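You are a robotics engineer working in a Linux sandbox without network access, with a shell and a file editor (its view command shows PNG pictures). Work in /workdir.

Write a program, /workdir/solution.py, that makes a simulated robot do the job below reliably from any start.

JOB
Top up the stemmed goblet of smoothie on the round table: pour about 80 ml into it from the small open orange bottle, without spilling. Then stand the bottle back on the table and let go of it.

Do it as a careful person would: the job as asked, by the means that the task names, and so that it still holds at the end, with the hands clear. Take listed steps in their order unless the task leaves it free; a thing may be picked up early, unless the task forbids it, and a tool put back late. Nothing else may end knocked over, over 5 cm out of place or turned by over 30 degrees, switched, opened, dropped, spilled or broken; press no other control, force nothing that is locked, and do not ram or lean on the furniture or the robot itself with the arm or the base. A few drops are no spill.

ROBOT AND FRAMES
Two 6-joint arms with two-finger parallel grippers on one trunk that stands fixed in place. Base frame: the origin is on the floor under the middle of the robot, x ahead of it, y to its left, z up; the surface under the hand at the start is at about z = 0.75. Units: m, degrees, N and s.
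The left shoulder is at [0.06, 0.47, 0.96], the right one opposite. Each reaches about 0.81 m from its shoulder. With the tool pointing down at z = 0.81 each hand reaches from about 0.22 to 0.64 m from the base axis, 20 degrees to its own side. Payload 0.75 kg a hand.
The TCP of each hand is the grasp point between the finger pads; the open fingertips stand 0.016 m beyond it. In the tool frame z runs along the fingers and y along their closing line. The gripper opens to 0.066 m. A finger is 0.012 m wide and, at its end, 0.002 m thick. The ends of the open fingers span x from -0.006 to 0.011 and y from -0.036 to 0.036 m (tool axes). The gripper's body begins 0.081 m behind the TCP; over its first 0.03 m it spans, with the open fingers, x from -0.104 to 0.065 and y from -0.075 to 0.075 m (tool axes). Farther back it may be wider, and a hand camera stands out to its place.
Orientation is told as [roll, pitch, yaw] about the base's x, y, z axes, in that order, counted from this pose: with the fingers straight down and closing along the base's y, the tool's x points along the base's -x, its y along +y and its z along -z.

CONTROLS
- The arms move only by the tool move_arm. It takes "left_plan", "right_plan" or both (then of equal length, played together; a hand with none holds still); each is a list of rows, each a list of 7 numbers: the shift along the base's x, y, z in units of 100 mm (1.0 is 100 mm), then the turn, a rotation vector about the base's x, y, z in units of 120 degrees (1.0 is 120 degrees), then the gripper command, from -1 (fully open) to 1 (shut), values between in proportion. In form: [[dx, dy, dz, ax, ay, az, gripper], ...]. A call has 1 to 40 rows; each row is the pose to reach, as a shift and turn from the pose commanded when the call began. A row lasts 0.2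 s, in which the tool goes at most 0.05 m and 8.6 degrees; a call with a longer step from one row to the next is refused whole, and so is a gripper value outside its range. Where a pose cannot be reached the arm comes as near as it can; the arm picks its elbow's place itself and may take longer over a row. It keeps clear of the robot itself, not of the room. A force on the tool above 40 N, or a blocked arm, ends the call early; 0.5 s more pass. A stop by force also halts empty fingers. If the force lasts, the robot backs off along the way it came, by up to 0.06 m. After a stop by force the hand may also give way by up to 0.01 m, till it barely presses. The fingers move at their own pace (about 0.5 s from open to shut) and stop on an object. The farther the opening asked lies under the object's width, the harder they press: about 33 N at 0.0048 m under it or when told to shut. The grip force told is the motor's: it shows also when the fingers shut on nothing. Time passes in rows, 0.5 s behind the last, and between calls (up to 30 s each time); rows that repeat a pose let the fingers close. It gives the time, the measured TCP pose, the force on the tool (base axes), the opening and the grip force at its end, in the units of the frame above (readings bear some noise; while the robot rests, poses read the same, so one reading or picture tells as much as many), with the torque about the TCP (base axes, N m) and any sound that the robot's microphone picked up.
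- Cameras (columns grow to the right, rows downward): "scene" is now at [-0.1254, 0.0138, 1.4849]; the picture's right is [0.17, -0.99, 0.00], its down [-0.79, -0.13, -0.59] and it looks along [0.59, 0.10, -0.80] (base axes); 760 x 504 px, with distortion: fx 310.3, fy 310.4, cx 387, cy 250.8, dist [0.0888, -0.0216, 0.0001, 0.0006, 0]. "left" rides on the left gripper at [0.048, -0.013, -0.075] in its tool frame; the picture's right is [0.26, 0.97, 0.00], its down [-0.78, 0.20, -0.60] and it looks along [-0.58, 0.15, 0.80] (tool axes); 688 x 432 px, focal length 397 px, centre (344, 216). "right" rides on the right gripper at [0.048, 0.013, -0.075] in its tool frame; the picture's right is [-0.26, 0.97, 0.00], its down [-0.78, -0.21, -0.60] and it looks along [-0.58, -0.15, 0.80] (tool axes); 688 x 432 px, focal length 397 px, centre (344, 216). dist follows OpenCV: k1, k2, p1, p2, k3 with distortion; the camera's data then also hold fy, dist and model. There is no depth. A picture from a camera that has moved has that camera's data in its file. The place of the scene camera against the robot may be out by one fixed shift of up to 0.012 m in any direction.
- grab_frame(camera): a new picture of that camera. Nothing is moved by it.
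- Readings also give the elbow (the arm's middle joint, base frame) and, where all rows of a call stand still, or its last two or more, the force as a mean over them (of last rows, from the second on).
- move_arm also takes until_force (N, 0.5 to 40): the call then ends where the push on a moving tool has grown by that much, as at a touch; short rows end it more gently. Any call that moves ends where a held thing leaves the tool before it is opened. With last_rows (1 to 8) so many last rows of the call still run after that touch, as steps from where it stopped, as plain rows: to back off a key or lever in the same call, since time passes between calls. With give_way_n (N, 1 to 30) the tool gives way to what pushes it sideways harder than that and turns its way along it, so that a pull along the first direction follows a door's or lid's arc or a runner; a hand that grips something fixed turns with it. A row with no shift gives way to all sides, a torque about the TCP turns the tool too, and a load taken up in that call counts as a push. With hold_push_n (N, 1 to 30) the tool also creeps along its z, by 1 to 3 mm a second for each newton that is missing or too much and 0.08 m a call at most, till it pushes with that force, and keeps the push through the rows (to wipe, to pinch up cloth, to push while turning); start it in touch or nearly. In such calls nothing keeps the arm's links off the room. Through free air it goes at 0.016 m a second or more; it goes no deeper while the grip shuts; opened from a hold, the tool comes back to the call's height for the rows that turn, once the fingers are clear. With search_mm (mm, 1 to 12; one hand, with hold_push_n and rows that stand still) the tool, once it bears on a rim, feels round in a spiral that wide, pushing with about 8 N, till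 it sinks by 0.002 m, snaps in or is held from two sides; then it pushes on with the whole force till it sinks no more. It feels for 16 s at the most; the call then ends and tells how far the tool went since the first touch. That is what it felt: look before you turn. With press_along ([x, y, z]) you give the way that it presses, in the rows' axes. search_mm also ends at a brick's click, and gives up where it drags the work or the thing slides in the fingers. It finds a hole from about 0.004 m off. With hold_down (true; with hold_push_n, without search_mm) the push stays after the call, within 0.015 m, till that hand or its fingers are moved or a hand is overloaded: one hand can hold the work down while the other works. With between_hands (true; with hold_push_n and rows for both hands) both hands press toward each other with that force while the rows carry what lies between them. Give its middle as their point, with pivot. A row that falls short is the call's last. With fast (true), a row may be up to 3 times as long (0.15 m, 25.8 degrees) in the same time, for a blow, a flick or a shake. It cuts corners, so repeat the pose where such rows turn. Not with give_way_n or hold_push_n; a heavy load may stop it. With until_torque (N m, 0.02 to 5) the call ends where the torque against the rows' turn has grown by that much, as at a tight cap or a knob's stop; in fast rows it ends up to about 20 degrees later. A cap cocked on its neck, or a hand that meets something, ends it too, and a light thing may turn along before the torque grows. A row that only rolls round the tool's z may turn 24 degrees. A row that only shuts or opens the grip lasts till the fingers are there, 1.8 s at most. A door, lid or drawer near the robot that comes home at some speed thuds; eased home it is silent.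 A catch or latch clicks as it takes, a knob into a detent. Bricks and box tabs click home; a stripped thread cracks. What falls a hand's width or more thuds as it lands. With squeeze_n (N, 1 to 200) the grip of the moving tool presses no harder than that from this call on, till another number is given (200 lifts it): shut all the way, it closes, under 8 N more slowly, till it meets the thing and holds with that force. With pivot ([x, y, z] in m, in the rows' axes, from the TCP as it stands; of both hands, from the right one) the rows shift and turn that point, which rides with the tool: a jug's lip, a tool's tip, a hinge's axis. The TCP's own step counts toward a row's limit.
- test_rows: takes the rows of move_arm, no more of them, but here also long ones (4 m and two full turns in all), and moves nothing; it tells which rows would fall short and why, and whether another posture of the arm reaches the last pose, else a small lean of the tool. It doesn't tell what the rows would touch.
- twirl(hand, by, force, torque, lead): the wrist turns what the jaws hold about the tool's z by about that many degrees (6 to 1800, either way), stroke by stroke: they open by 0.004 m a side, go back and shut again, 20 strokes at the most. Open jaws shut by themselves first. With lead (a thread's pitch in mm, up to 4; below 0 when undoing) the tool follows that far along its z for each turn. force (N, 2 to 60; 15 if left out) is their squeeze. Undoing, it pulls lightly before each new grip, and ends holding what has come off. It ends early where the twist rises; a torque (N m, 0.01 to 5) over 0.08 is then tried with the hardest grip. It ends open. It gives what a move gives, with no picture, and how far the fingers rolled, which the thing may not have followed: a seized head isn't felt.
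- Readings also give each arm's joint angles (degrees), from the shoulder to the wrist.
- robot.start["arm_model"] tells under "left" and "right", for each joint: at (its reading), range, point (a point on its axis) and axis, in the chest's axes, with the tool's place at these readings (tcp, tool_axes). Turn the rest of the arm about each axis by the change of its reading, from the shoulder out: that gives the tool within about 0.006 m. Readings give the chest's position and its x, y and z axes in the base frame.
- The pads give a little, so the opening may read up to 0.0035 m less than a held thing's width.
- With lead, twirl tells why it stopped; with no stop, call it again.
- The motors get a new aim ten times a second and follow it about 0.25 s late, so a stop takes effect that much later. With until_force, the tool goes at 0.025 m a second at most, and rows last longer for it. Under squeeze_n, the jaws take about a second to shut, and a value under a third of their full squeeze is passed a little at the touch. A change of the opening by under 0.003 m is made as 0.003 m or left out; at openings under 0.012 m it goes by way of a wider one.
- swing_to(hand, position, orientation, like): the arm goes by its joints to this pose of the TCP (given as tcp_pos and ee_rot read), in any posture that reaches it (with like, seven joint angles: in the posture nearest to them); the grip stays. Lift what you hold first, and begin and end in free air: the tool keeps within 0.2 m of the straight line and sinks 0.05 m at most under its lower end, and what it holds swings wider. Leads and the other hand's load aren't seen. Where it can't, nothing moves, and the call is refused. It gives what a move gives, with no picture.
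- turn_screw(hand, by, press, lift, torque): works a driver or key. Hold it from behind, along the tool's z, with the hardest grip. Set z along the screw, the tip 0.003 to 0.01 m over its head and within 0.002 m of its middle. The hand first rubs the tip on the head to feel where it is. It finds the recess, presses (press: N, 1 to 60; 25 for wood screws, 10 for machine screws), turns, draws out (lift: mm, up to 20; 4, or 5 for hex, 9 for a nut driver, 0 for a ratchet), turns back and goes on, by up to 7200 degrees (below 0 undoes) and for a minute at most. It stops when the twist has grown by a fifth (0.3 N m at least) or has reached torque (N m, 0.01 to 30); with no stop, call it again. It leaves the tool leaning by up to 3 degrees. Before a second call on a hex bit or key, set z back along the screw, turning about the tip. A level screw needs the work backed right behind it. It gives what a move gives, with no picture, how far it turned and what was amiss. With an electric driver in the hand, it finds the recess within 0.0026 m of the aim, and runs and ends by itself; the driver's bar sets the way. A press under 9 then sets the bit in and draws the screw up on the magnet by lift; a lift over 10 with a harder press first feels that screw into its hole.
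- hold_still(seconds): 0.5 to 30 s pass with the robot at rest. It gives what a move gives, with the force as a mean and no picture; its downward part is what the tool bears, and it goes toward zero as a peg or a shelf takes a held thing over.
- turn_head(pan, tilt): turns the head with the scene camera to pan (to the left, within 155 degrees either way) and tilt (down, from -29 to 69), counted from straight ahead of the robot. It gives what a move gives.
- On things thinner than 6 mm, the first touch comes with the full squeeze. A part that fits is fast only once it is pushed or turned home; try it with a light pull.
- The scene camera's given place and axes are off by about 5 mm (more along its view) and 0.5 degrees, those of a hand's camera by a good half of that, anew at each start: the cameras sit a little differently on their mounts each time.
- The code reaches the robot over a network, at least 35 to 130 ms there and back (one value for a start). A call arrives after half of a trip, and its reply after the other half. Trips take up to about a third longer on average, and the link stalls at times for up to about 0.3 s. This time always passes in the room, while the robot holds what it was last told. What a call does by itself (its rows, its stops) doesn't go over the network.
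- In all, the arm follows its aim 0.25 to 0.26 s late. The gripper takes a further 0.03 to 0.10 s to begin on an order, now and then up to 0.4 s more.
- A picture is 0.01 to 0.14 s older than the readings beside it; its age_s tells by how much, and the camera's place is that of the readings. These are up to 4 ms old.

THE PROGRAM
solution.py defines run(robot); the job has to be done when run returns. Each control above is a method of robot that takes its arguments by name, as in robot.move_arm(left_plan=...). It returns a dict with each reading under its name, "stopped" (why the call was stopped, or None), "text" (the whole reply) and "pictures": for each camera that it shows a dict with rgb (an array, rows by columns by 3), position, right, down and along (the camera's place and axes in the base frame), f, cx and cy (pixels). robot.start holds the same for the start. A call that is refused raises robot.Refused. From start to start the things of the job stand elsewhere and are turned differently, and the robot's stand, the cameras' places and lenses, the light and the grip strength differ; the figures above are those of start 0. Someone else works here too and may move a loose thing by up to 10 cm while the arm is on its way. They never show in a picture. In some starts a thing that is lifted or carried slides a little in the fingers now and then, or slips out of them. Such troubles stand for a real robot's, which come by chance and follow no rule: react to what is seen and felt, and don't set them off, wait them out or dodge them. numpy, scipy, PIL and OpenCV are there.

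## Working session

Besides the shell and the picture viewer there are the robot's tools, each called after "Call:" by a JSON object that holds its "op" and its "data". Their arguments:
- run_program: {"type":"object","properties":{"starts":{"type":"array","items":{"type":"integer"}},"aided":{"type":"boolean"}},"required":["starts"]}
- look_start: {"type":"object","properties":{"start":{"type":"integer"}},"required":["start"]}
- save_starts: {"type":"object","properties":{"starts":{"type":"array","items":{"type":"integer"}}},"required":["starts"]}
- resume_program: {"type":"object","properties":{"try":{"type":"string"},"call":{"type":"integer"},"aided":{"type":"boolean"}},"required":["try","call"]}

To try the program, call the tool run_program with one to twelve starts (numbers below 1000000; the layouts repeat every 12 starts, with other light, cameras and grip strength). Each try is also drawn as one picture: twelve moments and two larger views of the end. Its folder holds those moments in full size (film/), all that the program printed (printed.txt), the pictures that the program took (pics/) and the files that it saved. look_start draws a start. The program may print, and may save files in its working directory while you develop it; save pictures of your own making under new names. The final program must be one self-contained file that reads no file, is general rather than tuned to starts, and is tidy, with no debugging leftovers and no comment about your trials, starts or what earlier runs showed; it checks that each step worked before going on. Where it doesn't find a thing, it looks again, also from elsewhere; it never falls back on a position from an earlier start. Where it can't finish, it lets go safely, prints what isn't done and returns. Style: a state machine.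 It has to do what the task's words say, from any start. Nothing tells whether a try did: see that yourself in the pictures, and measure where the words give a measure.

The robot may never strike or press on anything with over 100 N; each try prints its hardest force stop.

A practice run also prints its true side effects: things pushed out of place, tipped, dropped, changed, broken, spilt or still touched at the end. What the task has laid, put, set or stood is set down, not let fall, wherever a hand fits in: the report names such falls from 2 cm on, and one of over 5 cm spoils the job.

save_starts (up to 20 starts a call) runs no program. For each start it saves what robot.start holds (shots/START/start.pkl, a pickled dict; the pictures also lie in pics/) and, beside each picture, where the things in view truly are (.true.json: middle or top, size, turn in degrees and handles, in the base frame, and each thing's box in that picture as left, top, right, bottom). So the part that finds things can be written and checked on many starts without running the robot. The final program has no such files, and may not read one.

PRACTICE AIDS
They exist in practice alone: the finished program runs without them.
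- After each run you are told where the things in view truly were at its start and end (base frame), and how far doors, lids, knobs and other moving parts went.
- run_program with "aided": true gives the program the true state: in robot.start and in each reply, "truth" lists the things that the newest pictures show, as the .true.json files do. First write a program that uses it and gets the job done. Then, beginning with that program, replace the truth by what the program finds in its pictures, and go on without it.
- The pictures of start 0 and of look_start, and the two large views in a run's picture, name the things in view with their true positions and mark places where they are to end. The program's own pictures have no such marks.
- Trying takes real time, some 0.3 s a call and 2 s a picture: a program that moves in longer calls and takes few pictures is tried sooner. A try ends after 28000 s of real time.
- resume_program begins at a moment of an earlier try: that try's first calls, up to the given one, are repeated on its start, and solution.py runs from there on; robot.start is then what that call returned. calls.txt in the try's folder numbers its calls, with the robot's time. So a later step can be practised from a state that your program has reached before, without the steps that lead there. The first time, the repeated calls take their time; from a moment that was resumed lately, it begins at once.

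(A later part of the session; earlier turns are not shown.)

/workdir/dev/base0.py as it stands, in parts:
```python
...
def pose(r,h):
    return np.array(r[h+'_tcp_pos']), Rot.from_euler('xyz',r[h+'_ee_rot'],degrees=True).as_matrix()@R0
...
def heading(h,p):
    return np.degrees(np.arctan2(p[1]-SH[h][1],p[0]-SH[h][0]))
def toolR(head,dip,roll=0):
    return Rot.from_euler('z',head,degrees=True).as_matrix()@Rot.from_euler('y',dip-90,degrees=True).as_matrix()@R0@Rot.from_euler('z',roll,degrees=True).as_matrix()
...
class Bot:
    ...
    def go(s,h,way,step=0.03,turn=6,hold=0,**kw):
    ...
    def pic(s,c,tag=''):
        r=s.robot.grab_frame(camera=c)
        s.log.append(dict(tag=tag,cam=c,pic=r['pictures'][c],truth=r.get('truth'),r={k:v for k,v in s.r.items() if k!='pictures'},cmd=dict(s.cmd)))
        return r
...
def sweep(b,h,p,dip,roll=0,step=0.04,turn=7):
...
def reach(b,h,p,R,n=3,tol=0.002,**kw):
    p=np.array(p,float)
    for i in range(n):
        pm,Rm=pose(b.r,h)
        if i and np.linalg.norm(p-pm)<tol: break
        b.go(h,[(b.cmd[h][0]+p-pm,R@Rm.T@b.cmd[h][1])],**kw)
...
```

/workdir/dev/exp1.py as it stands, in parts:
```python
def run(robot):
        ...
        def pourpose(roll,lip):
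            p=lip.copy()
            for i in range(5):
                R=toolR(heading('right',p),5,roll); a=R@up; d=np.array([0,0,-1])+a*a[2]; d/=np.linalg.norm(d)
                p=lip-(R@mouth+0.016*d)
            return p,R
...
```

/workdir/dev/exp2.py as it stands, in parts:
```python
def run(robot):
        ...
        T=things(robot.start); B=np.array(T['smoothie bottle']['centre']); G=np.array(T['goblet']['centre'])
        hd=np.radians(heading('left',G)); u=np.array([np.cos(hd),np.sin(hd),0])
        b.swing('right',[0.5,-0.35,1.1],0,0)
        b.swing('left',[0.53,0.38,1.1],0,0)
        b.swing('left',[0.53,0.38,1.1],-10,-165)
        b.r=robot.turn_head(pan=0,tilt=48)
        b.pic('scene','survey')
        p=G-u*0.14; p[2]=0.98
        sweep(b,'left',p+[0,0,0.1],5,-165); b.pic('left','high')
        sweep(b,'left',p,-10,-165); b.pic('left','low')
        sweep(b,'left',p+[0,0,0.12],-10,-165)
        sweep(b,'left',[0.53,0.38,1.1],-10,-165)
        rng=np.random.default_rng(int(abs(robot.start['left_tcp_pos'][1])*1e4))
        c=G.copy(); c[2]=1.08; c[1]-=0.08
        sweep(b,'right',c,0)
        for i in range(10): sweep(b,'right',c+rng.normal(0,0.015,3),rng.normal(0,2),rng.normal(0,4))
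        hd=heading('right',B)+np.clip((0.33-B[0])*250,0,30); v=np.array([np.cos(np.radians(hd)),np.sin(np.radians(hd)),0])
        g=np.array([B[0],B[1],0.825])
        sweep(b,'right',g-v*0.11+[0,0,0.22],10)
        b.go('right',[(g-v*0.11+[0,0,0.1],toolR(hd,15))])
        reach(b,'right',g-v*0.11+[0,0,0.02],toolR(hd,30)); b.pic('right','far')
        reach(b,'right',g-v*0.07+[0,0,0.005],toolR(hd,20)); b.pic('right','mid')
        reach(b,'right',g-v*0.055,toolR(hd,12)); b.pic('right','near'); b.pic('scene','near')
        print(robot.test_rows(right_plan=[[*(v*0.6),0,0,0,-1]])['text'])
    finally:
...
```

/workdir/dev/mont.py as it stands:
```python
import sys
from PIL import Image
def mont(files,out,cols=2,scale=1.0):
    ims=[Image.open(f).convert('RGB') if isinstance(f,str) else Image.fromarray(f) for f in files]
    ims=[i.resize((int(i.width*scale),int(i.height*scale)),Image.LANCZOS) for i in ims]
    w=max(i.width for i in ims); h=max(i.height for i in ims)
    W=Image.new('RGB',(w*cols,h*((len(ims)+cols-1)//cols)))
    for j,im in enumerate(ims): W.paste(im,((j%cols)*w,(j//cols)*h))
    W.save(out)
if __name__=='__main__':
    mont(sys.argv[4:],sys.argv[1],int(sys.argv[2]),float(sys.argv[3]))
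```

```bash
cd /workdir; python3 - <<'EOF'
s=open('dev/exp2.py').read()
a=s.index("        hd=heading('right',B)+np.clip"); e=s.index("    finally")
s=s[:a]+"""        neck=B[0]<0.25
        hd=heading('right',B) if neck else max(heading('right',B),np.interp(B[0]-0.012,[0.232,0.254,0.276,0.292,0.301],[105,90,75,60,45]))
        v=np.array([np.cos(np.radians(hd)),np.sin(np.radians(hd)),0]); w=np.array([-v[1],v[0],0])
        g=np.array([B[0],B[1],0.885 if neck else 0.82])
        sweep(b,'right',g*[1,1,0]-v*0.11+[0,0,1.04],10)
        b.go('right',[(g-v*0.11+[0,0,0.1],toolR(hd,15))])
        reach(b,'right',g-v*0.11+[0,0,0.015]+w*rng.normal(0,0.012),toolR(hd,30)); b.pic('right','far')
        reach(b,'right',g-v*0.058,toolR(hd,25 if neck else 15)); b.pic('right','near'); b.pic('scene','near')
"""+s[e:]
s=s.replace("range(10)","range(5)").replace("; b.pic('left','high')","")
open('dev/exp2.py','w').write(s)
EOF
cat dev/base0.py dev/exp2.py > solution.py
```

```text
(no output)
```

Call:
{"op": "run_program", "data": {"starts": [0,1,2,3,4,5,6,7,8,9,10,11], "aided": true}}

```text
start 0: the program ran to its end; ended at 32 s after 25 calls; force stops 0; side effects: none; picture: runs/009_start0/film.png
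truly, at the start (base frame, m): smoothie bottle middle [0.277, 0.074, 0.824], turned 114.0 degrees; goblet middle [0.457, -0.046, 0.838], turned 37.0 degrees; lid middle [0.28, 0.28, 0.757], turned -90.0 degrees
truly, at the end (base frame, m): smoothie bottle middle [0.277, 0.074, 0.824], turned 114.0 degrees; goblet middle [0.457, -0.046, 0.838], turned 37.0 degrees; lid middle [0.28, 0.28, 0.757], turned -90.0 degrees; placemat middle [0.645, 0.015, 0.752], its own corners [[0.402, 0.17, 0.752], [0.411, -0.141, 0.752], [0.873, -0.134, 0.753], [0.864, 0.181, 0.752]], 100% lying open; placemat middle [0.651, 0.521, 0.752], its own corners [[0.415, 0.689, 0.753], [0.409, 0.373, 0.755], [0.872, 0.362, 0.756], [0.878, 0.677, 0.751]], 100% lying open

start 1: the program ran to its end; ended at 37 s after 26 calls; force stops 0; side effects: none; picture: runs/009_start1/film.png
truly, at the start (base frame, m): smoothie bottle middle [0.346, 0.039, 0.824], turned 55.0 degrees; goblet middle [0.655, -0.119, 0.837], turned 84.0 degrees; lid middle [0.38, 0.23, 0.757], turned -90.0 degrees
truly, at the end (base frame, m): smoothie bottle middle [0.346, 0.039, 0.824], turned 55.0 degrees; goblet middle [0.655, -0.119, 0.837], turned 84.0 degrees; lid middle [0.38, 0.23, 0.757], turned -90.0 degrees; placemat middle [0.745, -0.036, 0.752], its own corners [[0.501, 0.122, 0.752], [0.51, -0.194, 0.752], [0.973, -0.185, 0.753], [0.964, 0.131, 0.752]], 100% lying open; placemat middle [0.751, 0.47, 0.752], its own corners [[0.515, 0.639, 0.753], [0.509, 0.323, 0.755], [0.972, 0.311, 0.756], [0.978, 0.627, 0.751]], 100% lying open

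start 2: the program ran to its end; ended at 36 s after 27 calls; force stops 0; side effects: none; picture: runs/009_start2/film.png
truly, at the start (base frame, m): smoothie bottle middle [0.312, -0.076, 0.824], turned -94.0 degrees; goblet middle [0.526, -0.167, 0.837], turned 176.0 degrees
truly, at the end (base frame, m): smoothie bottle middle [0.312, -0.076, 0.824], turned -94.0 degrees; goblet middle [0.526, -0.167, 0.837], turned 176.0 degrees; lid middle [0.28, 0.18, 0.757], turned -90.0 degrees; placemat middle [0.651, 0.42, 0.752], its own corners [[0.415, 0.589, 0.753], [0.409, 0.273, 0.755], [0.872, 0.261, 0.756], [0.878, 0.577, 0.751]], 100% lying open; placemat middle [0.645, -0.086, 0.752], its own corners [[0.401, 0.072, 0.752], [0.41, -0.244, 0.752], [0.873, -0.235, 0.753], [0.864, 0.081, 0.752]], 100% lying open
go right [ 0.28419385 -0.12077233  0.8295    ] None [('right hand out of reach, approached as far as the arm can', "row 3 (row 3: the arm would meet the robot's body; short by 0.007 m and 2.0 degrees)")]
go right [ 0.28464281 -0.11533308  0.8218    ] None [('right hand out of reach, approached as far as the arm can', "row 1 (row 1: the arm would meet the robot's body; short by 0.009 m and 1.0 degrees)")]
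go right [ 0.28499178 -0.11019383  0.8142    ] None [('right hand out of reach, approached as far as the arm can', "row 1 (row 1: the arm would meet the robot's body; short by 0.009 m and 1.0 degrees)")]

start 3: the program ran to its end; ended at 36 s after 26 calls; force stops 0; side effects: none; picture: runs/009_start3/film.png
truly, at the start (base frame, m): smoothie bottle middle [0.351, -0.075, 0.824], turned 43.0 degrees; goblet middle [0.654, -0.142, 0.837], turned 84.0 degrees; lid middle [0.28, 0.18, 0.757], turned -90.0 degrees
truly, at the end (base frame, m): smoothie bottle middle [0.351, -0.075, 0.824], turned 43.0 degrees; goblet middle [0.654, -0.142, 0.837], turned 84.0 degrees; lid middle [0.28, 0.18, 0.757], turned -90.0 degrees; placemat middle [0.645, -0.086, 0.752], its own corners [[0.402, 0.072, 0.752], [0.411, -0.244, 0.752], [0.872, -0.235, 0.753], [0.864, 0.08, 0.752]], 100% lying open; placemat middle [0.651, 0.42, 0.752], its own corners [[0.415, 0.589, 0.753], [0.409, 0.273, 0.755], [0.872, 0.261, 0.756], [0.878, 0.577, 0.751]], 100% lying open

start 4: the program ran to its end; ended at 37 s after 26 calls; force stops 0; side effects: none; picture: runs/009_start4/film.png
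truly, at the start (base frame, m): smoothie bottle middle [0.345, 0.03, 0.824], turned -98.0 degrees; goblet middle [0.687, -0.172, 0.837], turned -106.0 degrees; lid middle [0.33, 0.18, 0.757], turned -90.0 degrees
truly, at the end (base frame, m): smoothie bottle middle [0.345, 0.03, 0.824], turned -98.0 degrees; goblet middle [0.687, -0.172, 0.837], turned -106.0 degrees; lid middle [0.33, 0.18, 0.757], turned -90.0 degrees; placemat middle [0.701, 0.421, 0.752], its own corners [[0.465, 0.589, 0.753], [0.459, 0.273, 0.755], [0.922, 0.262, 0.756], [0.928, 0.577, 0.751]], 100% lying open; placemat middle [0.695, -0.085, 0.752], its own corners [[0.452, 0.072, 0.752], [0.461, -0.244, 0.752], [0.922, -0.235, 0.753], [0.914, 0.081, 0.752]], 100% lying open

start 5: the program ran to its end; ended at 33 s after 24 calls; force stops 0; side effects: none; picture: runs/009_start5/film.png
truly, at the start (base frame, m): smoothie bottle middle [0.261, -0.064, 0.824], turned -139.0 degrees; goblet middle [0.516, -0.091, 0.837], turned 155.0 degrees; lid middle [0.28, 0.18, 0.757], turned -90.0 degrees
truly, at the end (base frame, m): smoothie bottle middle [0.261, -0.064, 0.824], turned -139.0 degrees; goblet middle [0.516, -0.091, 0.837], turned 155.0 degrees; lid middle [0.28, 0.18, 0.757], turned -90.0 degrees; placemat middle [0.651, 0.421, 0.752], its own corners [[0.415, 0.589, 0.753], [0.409, 0.273, 0.755], [0.872, 0.262, 0.756], [0.878, 0.577, 0.751]], 100% lying open; placemat middle [0.645, -0.085, 0.752], its own corners [[0.401, 0.072, 0.752], [0.41, -0.243, 0.752], [0.873, -0.234, 0.753], [0.864, 0.081, 0.752]], 100% lying open

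start 6: the program ran to its end; ended at 35 s after 25 calls; force stops 0; side effects: none; picture: runs/009_start6/film.png
truly, at the start (base frame, m): smoothie bottle middle [0.384, 0.001, 0.824], turned 26.0 degrees; goblet middle [0.667, -0.091, 0.837], turned 66.0 degrees; lid middle [0.38, 0.23, 0.757], turned -90.0 degrees
truly, at the end (base frame, m): smoothie bottle middle [0.384, 0.001, 0.824], turned 26.0 degrees; goblet middle [0.667, -0.091, 0.837], turned 66.0 degrees; lid middle [0.38, 0.23, 0.757], turned -90.0 degrees; placemat middle [0.745, -0.036, 0.752], its own corners [[0.501, 0.122, 0.752], [0.51, -0.194, 0.752], [0.973, -0.185, 0.753], [0.964, 0.131, 0.752]], 100% lying open; placemat middle [0.751, 0.47, 0.752], its own corners [[0.515, 0.639, 0.753], [0.509, 0.323, 0.755], [0.972, 0.311, 0.756], [0.978, 0.627, 0.751]], 100% lying open

start 7: the program ran to its end; ended at 35 s after 26 calls; force stops 0; side effects: none; picture: runs/009_start7/film.png
truly, at the start (base frame, m): smoothie bottle middle [0.326, -0.051, 0.824], turned -112.0 degrees; goblet middle [0.566, 0.025, 0.838], turned 37.0 degrees; lid middle [0.28, 0.23, 0.757], turned -90.0 degrees
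truly, at the end (base frame, m): smoothie bottle middle [0.326, -0.051, 0.824], turned -112.0 degrees; goblet middle [0.566, 0.025, 0.838], turned 37.0 degrees; lid middle [0.28, 0.23, 0.757], turned -90.0 degrees; placemat middle [0.645, -0.035, 0.752], its own corners [[0.407, 0.124, 0.752], [0.41, -0.191, 0.752], [0.872, -0.184, 0.753], [0.862, 0.132, 0.752]], 100% lying open; placemat middle [0.651, 0.471, 0.752], its own corners [[0.415, 0.639, 0.753], [0.409, 0.323, 0.755], [0.872, 0.312, 0.756], [0.878, 0.627, 0.751]], 100% lying open

start 8: the program ran to its end; ended at 33 s after 25 calls; force stops 0; side effects: none; picture: runs/009_start8/film.png
truly, at the start (base frame, m): smoothie bottle middle [0.217, 0.135, 0.824], turned -8.0 degrees; goblet middle [0.591, 0.029, 0.837], turned -74.0 degrees; lid middle [0.28, 0.28, 0.757], turned -90.0 degrees
truly, at the end (base frame, m): smoothie bottle middle [0.217, 0.135, 0.824], turned -8.0 degrees; goblet middle [0.591, 0.029, 0.837], turned -74.0 degrees; lid middle [0.28, 0.28, 0.757], turned -90.0 degrees; placemat middle [0.651, 0.52, 0.752], its own corners [[0.415, 0.689, 0.753], [0.409, 0.373, 0.755], [0.872, 0.361, 0.756], [0.878, 0.677, 0.751]], 100% lying open

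start 9: the program ran to its end; ended at 36 s after 26 calls; force stops 0; side effects: none; picture: runs/009_start9/film.png
truly, at the start (base frame, m): smoothie bottle middle [0.412, -0.03, 0.824], turned 164.0 degrees; goblet middle [0.604, -0.041, 0.837], turned 12.0 degrees; lid middle [0.38, 0.18, 0.757], turned -90.0 degrees
truly, at the end (base frame, m): smoothie bottle middle [0.412, -0.03, 0.824], turned 164.0 degrees; goblet middle [0.604, -0.041, 0.837], turned 12.0 degrees; lid middle [0.38, 0.18, 0.757], turned -90.0 degrees; placemat middle [0.745, -0.085, 0.752], its own corners [[0.503, 0.071, 0.752], [0.51, -0.242, 0.752], [0.973, -0.235, 0.753], [0.964, 0.081, 0.752]], 100% lying open; placemat middle [0.751, 0.42, 0.752], its own corners [[0.515, 0.589, 0.753], [0.509, 0.273, 0.755], [0.972, 0.261, 0.756], [0.978, 0.577, 0.751]], 100% lying open

start 10: the program ran to its end; ended at 33 s after 26 calls; force stops 0; side effects: none; picture: runs/009_start10/film.png
truly, at the start (base frame, m): smoothie bottle middle [0.406, 0.0, 0.824], turned -131.0 degrees; goblet middle [0.569, 0.04, 0.838], turned -142.0 degrees; lid middle [0.38, 0.28, 0.757], turned -90.0 degrees
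truly, at the end (base frame, m): smoothie bottle middle [0.406, 0.0, 0.824], turned -131.0 degrees; goblet middle [0.569, 0.04, 0.838], turned -142.0 degrees; lid middle [0.38, 0.28, 0.757], turned -90.0 degrees; placemat middle [0.742, 0.015, 0.752], its own corners [[0.499, 0.167, 0.752], [0.506, -0.138, 0.752], [0.969, -0.135, 0.753], [0.961, 0.181, 0.752]], 100% lying open; placemat middle [0.751, 0.521, 0.752], its own corners [[0.515, 0.689, 0.753], [0.509, 0.373, 0.755], [0.972, 0.362, 0.756], [0.978, 0.677, 0.751]], 100% lying open

start 11: the program ran to its end; ended at 34 s after 27 calls; force stops 0; side effects: none; picture: runs/009_start11/film.png
truly, at the start (base frame, m): smoothie bottle middle [0.328, -0.039, 0.824], turned -19.0 degrees; goblet middle [0.491, -0.102, 0.837], turned -152.0 degrees; placemat middle [0.651, 0.471, 0.752], its own corners [[0.415, 0.639, 0.753], [0.409, 0.323, 0.755], [0.872, 0.312, 0.756], [0.878, 0.627, 0.751]], 100% lying open; lid middle [0.28, 0.23, 0.757], turned -90.0 degrees
truly, at the end (base frame, m): smoothie bottle middle [0.328, -0.039, 0.824], turned -19.0 degrees; goblet middle [0.491, -0.102, 0.837], turned -152.0 degrees; lid middle [0.28, 0.23, 0.757], turned -90.0 degrees; placemat middle [0.645, -0.035, 0.752], its own corners [[0.401, 0.121, 0.752], [0.41, -0.191, 0.752], [0.873, -0.184, 0.753], [0.864, 0.131, 0.752]], 100% lying open; placemat middle [0.651, 0.471, 0.752], its own corners [[0.415, 0.639, 0.753], [0.409, 0.323, 0.755], [0.872, 0.312, 0.756], [0.878, 0.627, 0.751]], 100% lying open
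```

Call:
{"op": "run_program", "data": {"starts": [12,13,14,15,16,17,18,19,20,21,22,23], "aided": true}}

```text
start 12: the program ran to its end; ended at 33 s after 26 calls; force stops 0; side effects: none; picture: runs/010_start12/film.png
truly, at the start (base frame, m): smoothie bottle middle [0.277, 0.074, 0.824], turned 114.0 degrees; goblet middle [0.457, -0.046, 0.838], turned 37.0 degrees; lid middle [0.28, 0.28, 0.757], turned -90.0 degrees
truly, at the end (base frame, m): smoothie bottle middle [0.277, 0.074, 0.824], turned 114.0 degrees; goblet middle [0.457, -0.046, 0.838], turned 37.0 degrees; lid middle [0.28, 0.28, 0.757], turned -90.0 degrees; placemat middle [0.645, 0.014, 0.752], its own corners [[0.402, 0.17, 0.752], [0.411, -0.141, 0.752], [0.873, -0.135, 0.753], [0.864, 0.181, 0.752]], 100% lying open; placemat middle [0.651, 0.52, 0.752], its own corners [[0.415, 0.689, 0.753], [0.409, 0.373, 0.755], [0.872, 0.361, 0.756], [0.878, 0.677, 0.751]], 100% lying open

start 13: the program ran to its end; ended at 35 s after 26 calls; force stops 0; side effects: none; picture: runs/010_start13/film.png
truly, at the start (base frame, m): smoothie bottle middle [0.346, 0.039, 0.824], turned 55.0 degrees; goblet middle [0.655, -0.119, 0.837], turned 84.0 degrees; lid middle [0.38, 0.23, 0.757], turned -90.0 degrees
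truly, at the end (base frame, m): smoothie bottle middle [0.346, 0.039, 0.824], turned 55.0 degrees; goblet middle [0.655, -0.119, 0.837], turned 84.0 degrees; lid middle [0.38, 0.23, 0.757], turned -90.0 degrees; placemat middle [0.745, -0.035, 0.752], its own corners [[0.501, 0.122, 0.752], [0.51, -0.193, 0.752], [0.973, -0.184, 0.753], [0.964, 0.131, 0.752]], 100% lying open; placemat middle [0.751, 0.471, 0.752], its own corners [[0.515, 0.639, 0.753], [0.509, 0.323, 0.755], [0.972, 0.312, 0.756], [0.978, 0.627, 0.751]], 100% lying open

start 14: the program ran to its end; ended at 35 s after 27 calls; force stops 0; side effects: none; picture: runs/010_start14/film.png
truly, at the start (base frame, m): smoothie bottle middle [0.312, -0.076, 0.824], turned -94.0 degrees; goblet middle [0.526, -0.167, 0.837], turned 176.0 degrees
truly, at the end (base frame, m): smoothie bottle middle [0.312, -0.076, 0.824], turned -94.0 degrees; goblet middle [0.526, -0.167, 0.837], turned 176.0 degrees; lid middle [0.28, 0.18, 0.757], turned -90.0 degrees; placemat middle [0.651, 0.42, 0.752], its own corners [[0.415, 0.589, 0.753], [0.409, 0.273, 0.755], [0.872, 0.261, 0.756], [0.878, 0.577, 0.751]], 100% lying open; placemat middle [0.645, -0.086, 0.752], its own corners [[0.401, 0.072, 0.752], [0.41, -0.244, 0.752], [0.873, -0.235, 0.753], [0.864, 0.081, 0.752]], 100% lying open
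go right [ 0.28289385 -0.12367233  0.8231    ] None [('right hand out of reach, approached as far as the arm can', "row 3 (row 3: the arm would meet the robot's body; short by 0.02 m and 5.0 degrees)")]
go right [ 0.28704281 -0.10243308  0.8187    ] None [('right hand out of reach, approached as far as the arm can', "row 1 (row 1: the arm would meet the robot's body; short by 0.022 m and 5.0 degrees)")]
go right [ 0.29109178 -0.08139383  0.8143    ] None [('right hand out of reach, approached as far as the arm can', "row 1 (row 1: the arm would meet the robot's body; short by 0.023 m and 5.0 degrees)")]

start 15: the program ran to its end; ended at 36 s after 26 calls; force stops 0; side effects: none; picture: runs/010_start15/film.png
truly, at the start (base frame, m): smoothie bottle middle [0.351, -0.075, 0.824], turned 43.0 degrees; goblet middle [0.654, -0.142, 0.837], turned 84.0 degrees; lid middle [0.28, 0.18, 0.757], turned -90.0 degrees
truly, at the end (base frame, m): smoothie bottle middle [0.351, -0.075, 0.824], turned 43.0 degrees; goblet middle [0.654, -0.142, 0.837], turned 84.0 degrees; lid middle [0.28, 0.18, 0.757], turned -90.0 degrees; placemat middle [0.645, -0.085, 0.752], its own corners [[0.402, 0.072, 0.752], [0.411, -0.244, 0.752], [0.872, -0.235, 0.753], [0.864, 0.08, 0.752]], 100% lying open; placemat middle [0.651, 0.421, 0.752], its own corners [[0.415, 0.589, 0.753], [0.409, 0.273, 0.755], [0.872, 0.262, 0.756], [0.878, 0.577, 0.751]], 100% lying open

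start 16: the program ran to its end; ended at 37 s after 27 calls; force stops 0; side effects: none; picture: runs/010_start16/film.png
truly, at the start (base frame, m): smoothie bottle middle [0.345, 0.03, 0.824], turned -98.0 degrees; goblet middle [0.687, -0.172, 0.837], turned -106.0 degrees; lid middle [0.33, 0.18, 0.757], turned -90.0 degrees
truly, at the end (base frame, m): smoothie bottle middle [0.345, 0.03, 0.824], turned -98.0 degrees; goblet middle [0.687, -0.172, 0.837], turned -106.0 degrees; lid middle [0.33, 0.18, 0.757], turned -90.0 degrees; placemat middle [0.701, 0.42, 0.752], its own corners [[0.465, 0.589, 0.753], [0.459, 0.273, 0.755], [0.922, 0.261, 0.756], [0.928, 0.577, 0.751]], 100% lying open; placemat middle [0.695, -0.085, 0.752], its own corners [[0.452, 0.071, 0.752], [0.461, -0.244, 0.752], [0.922, -0.235, 0.753], [0.914, 0.081, 0.752]], 100% lying open

start 17: the program ran to its end; ended at 34 s after 24 calls; force stops 0; side effects: none; picture: runs/010_start17/film.png
truly, at the start (base frame, m): smoothie bottle middle [0.261, -0.064, 0.824], turned -139.0 degrees; goblet middle [0.516, -0.091, 0.837], turned 155.0 degrees; lid middle [0.28, 0.18, 0.757], turned -90.0 degrees
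truly, at the end (base frame, m): smoothie bottle middle [0.261, -0.064, 0.824], turned -139.0 degrees; goblet middle [0.516, -0.091, 0.837], turned 155.0 degrees; lid middle [0.28, 0.18, 0.757], turned -90.0 degrees; placemat middle [0.651, 0.421, 0.752], its own corners [[0.415, 0.589, 0.753], [0.409, 0.273, 0.755], [0.872, 0.262, 0.756], [0.878, 0.577, 0.751]], 100% lying open; placemat middle [0.645, -0.085, 0.752], its own corners [[0.401, 0.072, 0.752], [0.41, -0.243, 0.752], [0.873, -0.234, 0.753], [0.864, 0.081, 0.752]], 100% lying open

start 18: the program ran to its end; ended at 35 s after 27 calls; force stops 0; side effects: none; picture: runs/010_start18/film.png
truly, at the start (base frame, m): smoothie bottle middle [0.384, 0.001, 0.824], turned 26.0 degrees; goblet middle [0.667, -0.091, 0.837], turned 66.0 degrees; lid middle [0.38, 0.23, 0.757], turned -90.0 degrees
truly, at the end (base frame, m): smoothie bottle middle [0.384, 0.001, 0.824], turned 26.0 degrees; goblet middle [0.667, -0.091, 0.837], turned 66.0 degrees; lid middle [0.38, 0.23, 0.757], turned -90.0 degrees; placemat middle [0.745, -0.036, 0.752], its own corners [[0.501, 0.122, 0.752], [0.51, -0.194, 0.752], [0.973, -0.185, 0.753], [0.964, 0.131, 0.752]], 100% lying open; placemat middle [0.751, 0.47, 0.752], its own corners [[0.515, 0.639, 0.753], [0.509, 0.323, 0.755], [0.972, 0.311, 0.756], [0.978, 0.627, 0.751]], 100% lying open

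start 19: the program ran to its end; ended at 32 s after 24 calls; force stops 0; side effects: none; picture: runs/010_start19/film.png
truly, at the start (base frame, m): smoothie bottle middle [0.326, -0.051, 0.824], turned -112.0 degrees; goblet middle [0.566, 0.024, 0.838], turned 36.0 degrees; lid middle [0.28, 0.23, 0.757], turned -90.0 degrees
truly, at the end (base frame, m): smoothie bottle middle [0.326, -0.051, 0.824], turned -112.0 degrees; goblet middle [0.566, 0.024, 0.838], turned 36.0 degrees; lid middle [0.28, 0.23, 0.757], turned -90.0 degrees; placemat middle [0.645, -0.035, 0.752], its own corners [[0.407, 0.124, 0.752], [0.41, -0.191, 0.752], [0.872, -0.184, 0.753], [0.862, 0.132, 0.752]], 100% lying open; placemat middle [0.651, 0.47, 0.752], its own corners [[0.415, 0.639, 0.753], [0.409, 0.323, 0.755], [0.872, 0.311, 0.756], [0.878, 0.627, 0.751]], 100% lying open
go right [ 0.25248139 -0.13686798  0.8359    ] None [('right hand out of reach, approached as far as the arm can', "row 3 (row 3: the arm would meet the robot's body; short by 0.007 m and 1.0 degrees)")]

start 20: the program ran to its end; ended at 35 s after 27 calls; force stops 0; side effects: none; picture: runs/010_start20/film.png
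truly, at the start (base frame, m): smoothie bottle middle [0.217, 0.135, 0.824], turned -8.0 degrees; goblet middle [0.591, 0.029, 0.837], turned -74.0 degrees; lid middle [0.28, 0.28, 0.757], turned -90.0 degrees
truly, at the end (base frame, m): smoothie bottle middle [0.217, 0.135, 0.824], turned -8.0 degrees; goblet middle [0.591, 0.029, 0.837], turned -74.0 degrees; lid middle [0.28, 0.28, 0.757], turned -90.0 degrees; placemat middle [0.651, 0.52, 0.752], its own corners [[0.415, 0.689, 0.753], [0.409, 0.373, 0.755], [0.872, 0.361, 0.756], [0.878, 0.677, 0.751]], 100% lying open

start 21: the program ran to its end; ended at 34 s after 26 calls; force stops 0; side effects: none; picture: runs/010_start21/film.png
truly, at the start (base frame, m): smoothie bottle middle [0.412, -0.03, 0.824], turned 164.0 degrees; goblet middle [0.604, -0.041, 0.837], turned 12.0 degrees; lid middle [0.38, 0.18, 0.757], turned -90.0 degrees
truly, at the end (base frame, m): smoothie bottle middle [0.412, -0.03, 0.824], turned 164.0 degrees; goblet middle [0.604, -0.041, 0.837], turned 12.0 degrees; lid middle [0.38, 0.18, 0.757], turned -90.0 degrees; placemat middle [0.745, -0.085, 0.752], its own corners [[0.503, 0.071, 0.752], [0.51, -0.242, 0.752], [0.973, -0.234, 0.753], [0.964, 0.081, 0.752]], 100% lying open; placemat middle [0.751, 0.421, 0.752], its own corners [[0.515, 0.589, 0.753], [0.509, 0.273, 0.755], [0.972, 0.262, 0.756], [0.978, 0.577, 0.751]], 100% lying open

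start 22: the program ran to its end; ended at 34 s after 27 calls; force stops 0; side effects: none; picture: runs/010_start22/film.png
truly, at the start (base frame, m): smoothie bottle middle [0.406, 0.0, 0.824], turned -131.0 degrees; goblet middle [0.569, 0.04, 0.838], turned -142.0 degrees; lid middle [0.38, 0.28, 0.757], turned -90.0 degrees
truly, at the end (base frame, m): smoothie bottle middle [0.406, 0.0, 0.824], turned -131.0 degrees; goblet middle [0.569, 0.04, 0.838], turned -142.0 degrees; lid middle [0.38, 0.28, 0.757], turned -90.0 degrees; placemat middle [0.742, 0.015, 0.752], its own corners [[0.499, 0.167, 0.752], [0.506, -0.139, 0.752], [0.969, -0.135, 0.753], [0.961, 0.181, 0.752]], 100% lying open; placemat middle [0.751, 0.52, 0.752], its own corners [[0.515, 0.689, 0.753], [0.509, 0.373, 0.755], [0.972, 0.361, 0.756], [0.978, 0.677, 0.751]], 100% lying open

start 23: the program ran to its end; ended at 34 s after 27 calls; force stops 0; side effects: none; picture: runs/010_start23/film.png
truly, at the start (base frame, m): smoothie bottle middle [0.328, -0.039, 0.824], turned -19.0 degrees; goblet middle [0.491, -0.102, 0.837], turned -152.0 degrees; placemat middle [0.651, 0.471, 0.752], its own corners [[0.415, 0.639, 0.753], [0.409, 0.323, 0.755], [0.872, 0.312, 0.756], [0.878, 0.627, 0.751]], 100% lying open; lid middle [0.28, 0.23, 0.757], turned -90.0 degrees
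truly, at the end (base frame, m): smoothie bottle middle [0.328, -0.039, 0.824], turned -19.0 degrees; goblet middle [0.491, -0.102, 0.837], turned -152.0 degrees; lid middle [0.28, 0.23, 0.757], turned -90.0 degrees; placemat middle [0.645, -0.035, 0.752], its own corners [[0.401, 0.121, 0.752], [0.41, -0.191, 0.752], [0.873, -0.184, 0.753], [0.864, 0.131, 0.752]], 100% lying open; placemat middle [0.651, 0.471, 0.752], its own corners [[0.415, 0.639, 0.753], [0.409, 0.323, 0.755], [0.872, 0.312, 0.756], [0.878, 0.627, 0.751]], 100% lying open
```

```bash
cd /workdir; cat > dev/data.py <<'EOF'
import pickle, glob, numpy as np, sys
sys.path.insert(0,'/workdir/dev'); sys.path.insert(0,'/workdir')
from mont import mont
np.set_printoptions(suppress=True,precision=1,linewidth=200)
def log(s): return pickle.load(open(f'/workdir/runs/{9 if s<12 else 10:03d}_start{s}/log.pkl','rb'))
def get(L,cam,tag): return next(e for e in L if e['cam']==cam and e['tag']==tag)
def truth(L,name):
    for e in L:
        for t in e['truth']:
            if t['name']==name: return np.array(t['centre'])
EOF
cat > dev/a4.py <<'EOF'
from data import *
ims=[]
for s in range(24):
    L=log(s); ims.append(np.ascontiguousarray(get(L,'right','near' if s%2 else 'far')['pic']['rgb'][0:340,190:540]))
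mont(ims,'/tmp/m.png',6,0.72)
EOF
python3 dev/a4.py
```

```text
(no output)
```

View /tmp/m.png

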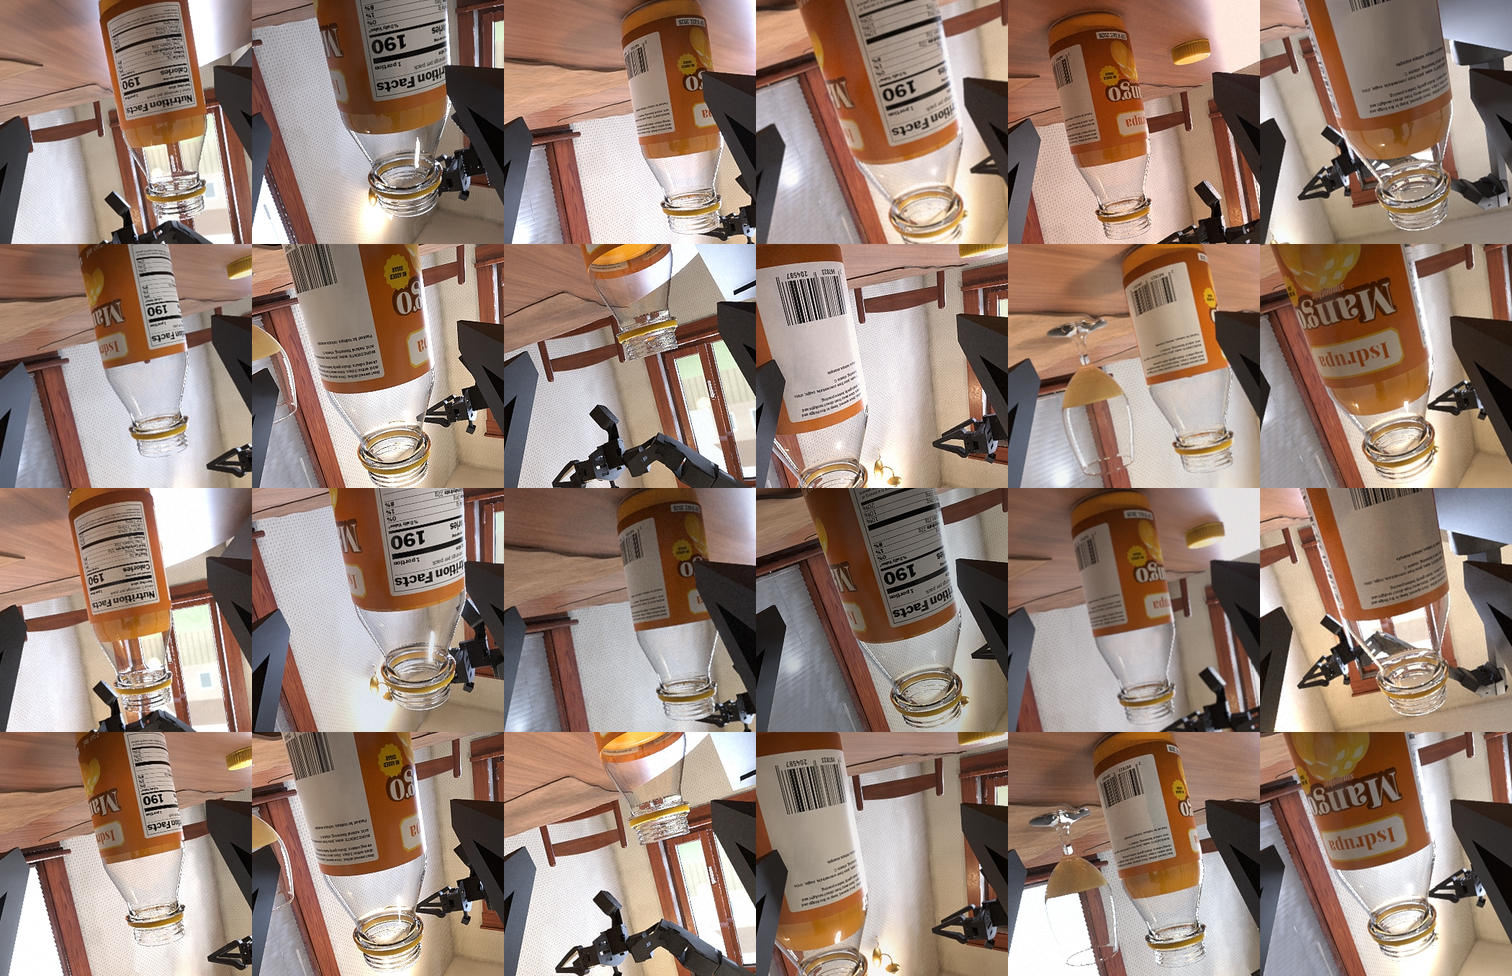

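```bash
cd /workdir; cat > dev/a4.py <<'EOF'
from data import *
import cv2
def feat(rgb):
    l=np.log(cv2.GaussianBlur(rgb.astype('f4'),(0,0),0.8)+12)
    return l[...,1]-l[...,2], l[...,0]-l[...,1]
def col(x,lo,hi): return np.ascontiguousarray(cv2.applyColorMap(np.uint8(np.clip((x-lo)/(hi-lo),0,1)*255),cv2.COLORMAP_TURBO)[...,::-1])
rows=[[],[],[]]
for s,cam,tag,sl in ((4,'right','far',np.s_[0:340,190:540]),(12,'right','far',np.s_[0:340,190:540]),(4,'left','low',np.s_[90:430,170:520]),(10,'left','low',np.s_[90:430,170:520]),(10,'scene','survey',np.s_[160:330,290:465]),(2,'scene','survey',np.s_[180:350,300:475])):
    rgb=get(log(s),cam,tag)['pic']['rgb']; Y,H=feat(rgb)
    for r,im in zip(rows,(rgb,col(Y,-0.2,1.2),col(Y-H,-0.6,0.8))): r.append(cv2.resize(im[sl],(350,340),interpolation=cv2.INTER_NEAREST))
mont(sum(rows,[]),'/tmp/m.png',6,0.72)
EOF
python3 dev/a4.py
```

```text
(no output)
```

View /tmp/m.png

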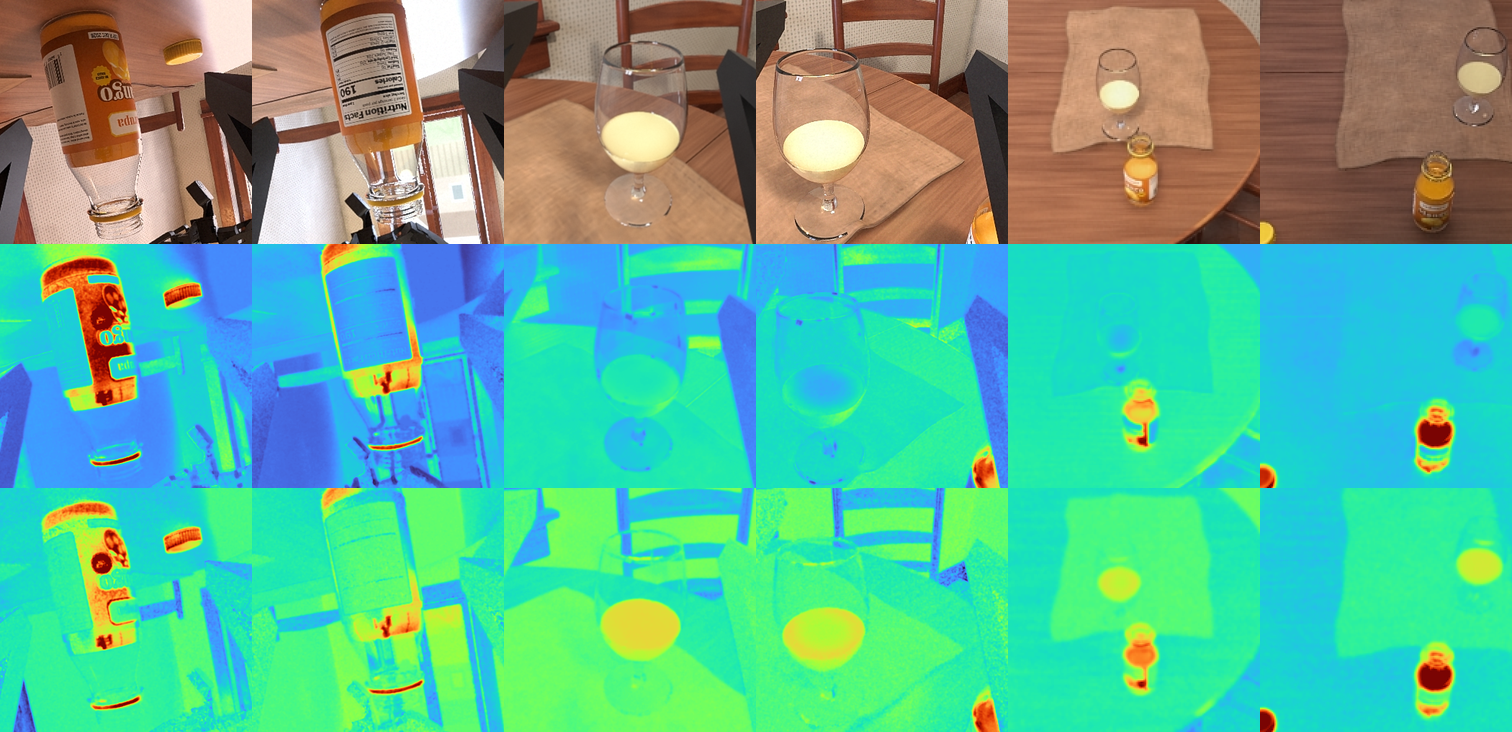

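```bash
cd /workdir; cat > dev/a5.py <<'EOF'
from data import *
from base0 import pose
import cv2
from scipy.optimize import minimize
from scipy.ndimage import map_coordinates
np.set_printoptions(precision=4)
res=[]
for s in range(24):
    e=get(log(s),'right','far'); pic=e['pic']; p,R=pose(e['r'],'right')
    o=R.T@(pic['position']-p); A=np.array([pic[k] for k in('right','down','along')])@R
    im=cv2.imread(f'runs/{9 if s<12 else 10:03d}_start{s}/pics/000_right.png')[...,2].astype('f4')
    im=cv2.GaussianBlur(np.minimum(im,110),(0,0),1)
    out=[]
    for poly in (np.array([(150,198),(218,162),(232,192),(221,255.)]),np.array([(520,192),(489,128),(488,92),(560,96.)])):
        def sc(x):
            q=x.reshape(-1,2); t=0
            for a,b in zip(q,q[1:]):
                P=a+np.linspace(.05,.95,20)[:,None]*(b-a); d=(b-a)/np.linalg.norm(b-a); n=np.array([d[1],-d[0]])*1.2
                t+=np.mean(map_coordinates(im,(P+n).T[::-1],order=1)-map_coordinates(im,(P-n).T[::-1],order=1))
            return -t
        best=min(((sc(poly+[dx,dy]),dx,dy) for dx in range(-24,25,2) for dy in range(-24,25,2)))
        x0=(poly+best[1:]).ravel()
        r=minimize(lambda x:sc(x)+0.02*np.sum((x-x0)**2),x0,method='Powell').x.reshape(-1,2); out.append(r)
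    res.append(np.concatenate(out))
res=np.array(res); m=res.mean(0); print(o,A); print(m,res.std(0))
d=np.c_[(m+.5-[344,216])/397.1,np.ones(8)]@A
for i in range(8):
    y=-0.033 if i<4 else 0.033
    print(o+d[i]*(y-o[1])/d[i,1], o+d[i]*(0.016-o[2])/d[i,2])
EOF
python3 dev/a5.py
```

```text
[ 0.0475  0.0129 -0.0745] [[-0.2552  0.9669 -0.0008]
 [-0.7753 -0.2051 -0.5974]
 [-0.5778 -0.1518  0.8019]]
[[145.7573 196.8645]
 [212.3067 161.3274]
 [228.7556 192.6665]
 [217.1709 253.78  ]
 [508.8352 197.6548]
 [476.2031 136.3317]
 [474.2771  98.1994]
 [547.3336 102.9074]] [[8.2399 5.2391]
 [8.5504 4.9507]
 [7.8757 5.0479]
 [8.3031 5.6972]
 [6.8759 7.1307]
 [6.2454 6.4026]
 [7.4711 8.1963]
 [6.084  7.9258]]
[ 0.017  -0.033  -0.0135] [ 0.0023 -0.0551  0.016 ]
[ 0.0074 -0.033   0.0169] [ 0.0077 -0.0326  0.016 ]
[-0.0028 -0.033   0.0169] [-0.0023 -0.0325  0.016 ]
[-0.0072 -0.033  -0.0033] [-0.022  -0.0454  0.016 ]
[-0.0028  0.033  -0.0104] [-0.0235  0.0413  0.016 ]
[-0.0008  0.033   0.0128] [-0.0025  0.0337  0.016 ]
[0.0091 0.033  0.0122] [0.0074 0.0339 0.016 ]
[ 0.023  0.033 -0.026] [0.0019 0.0504 0.016 ]
```

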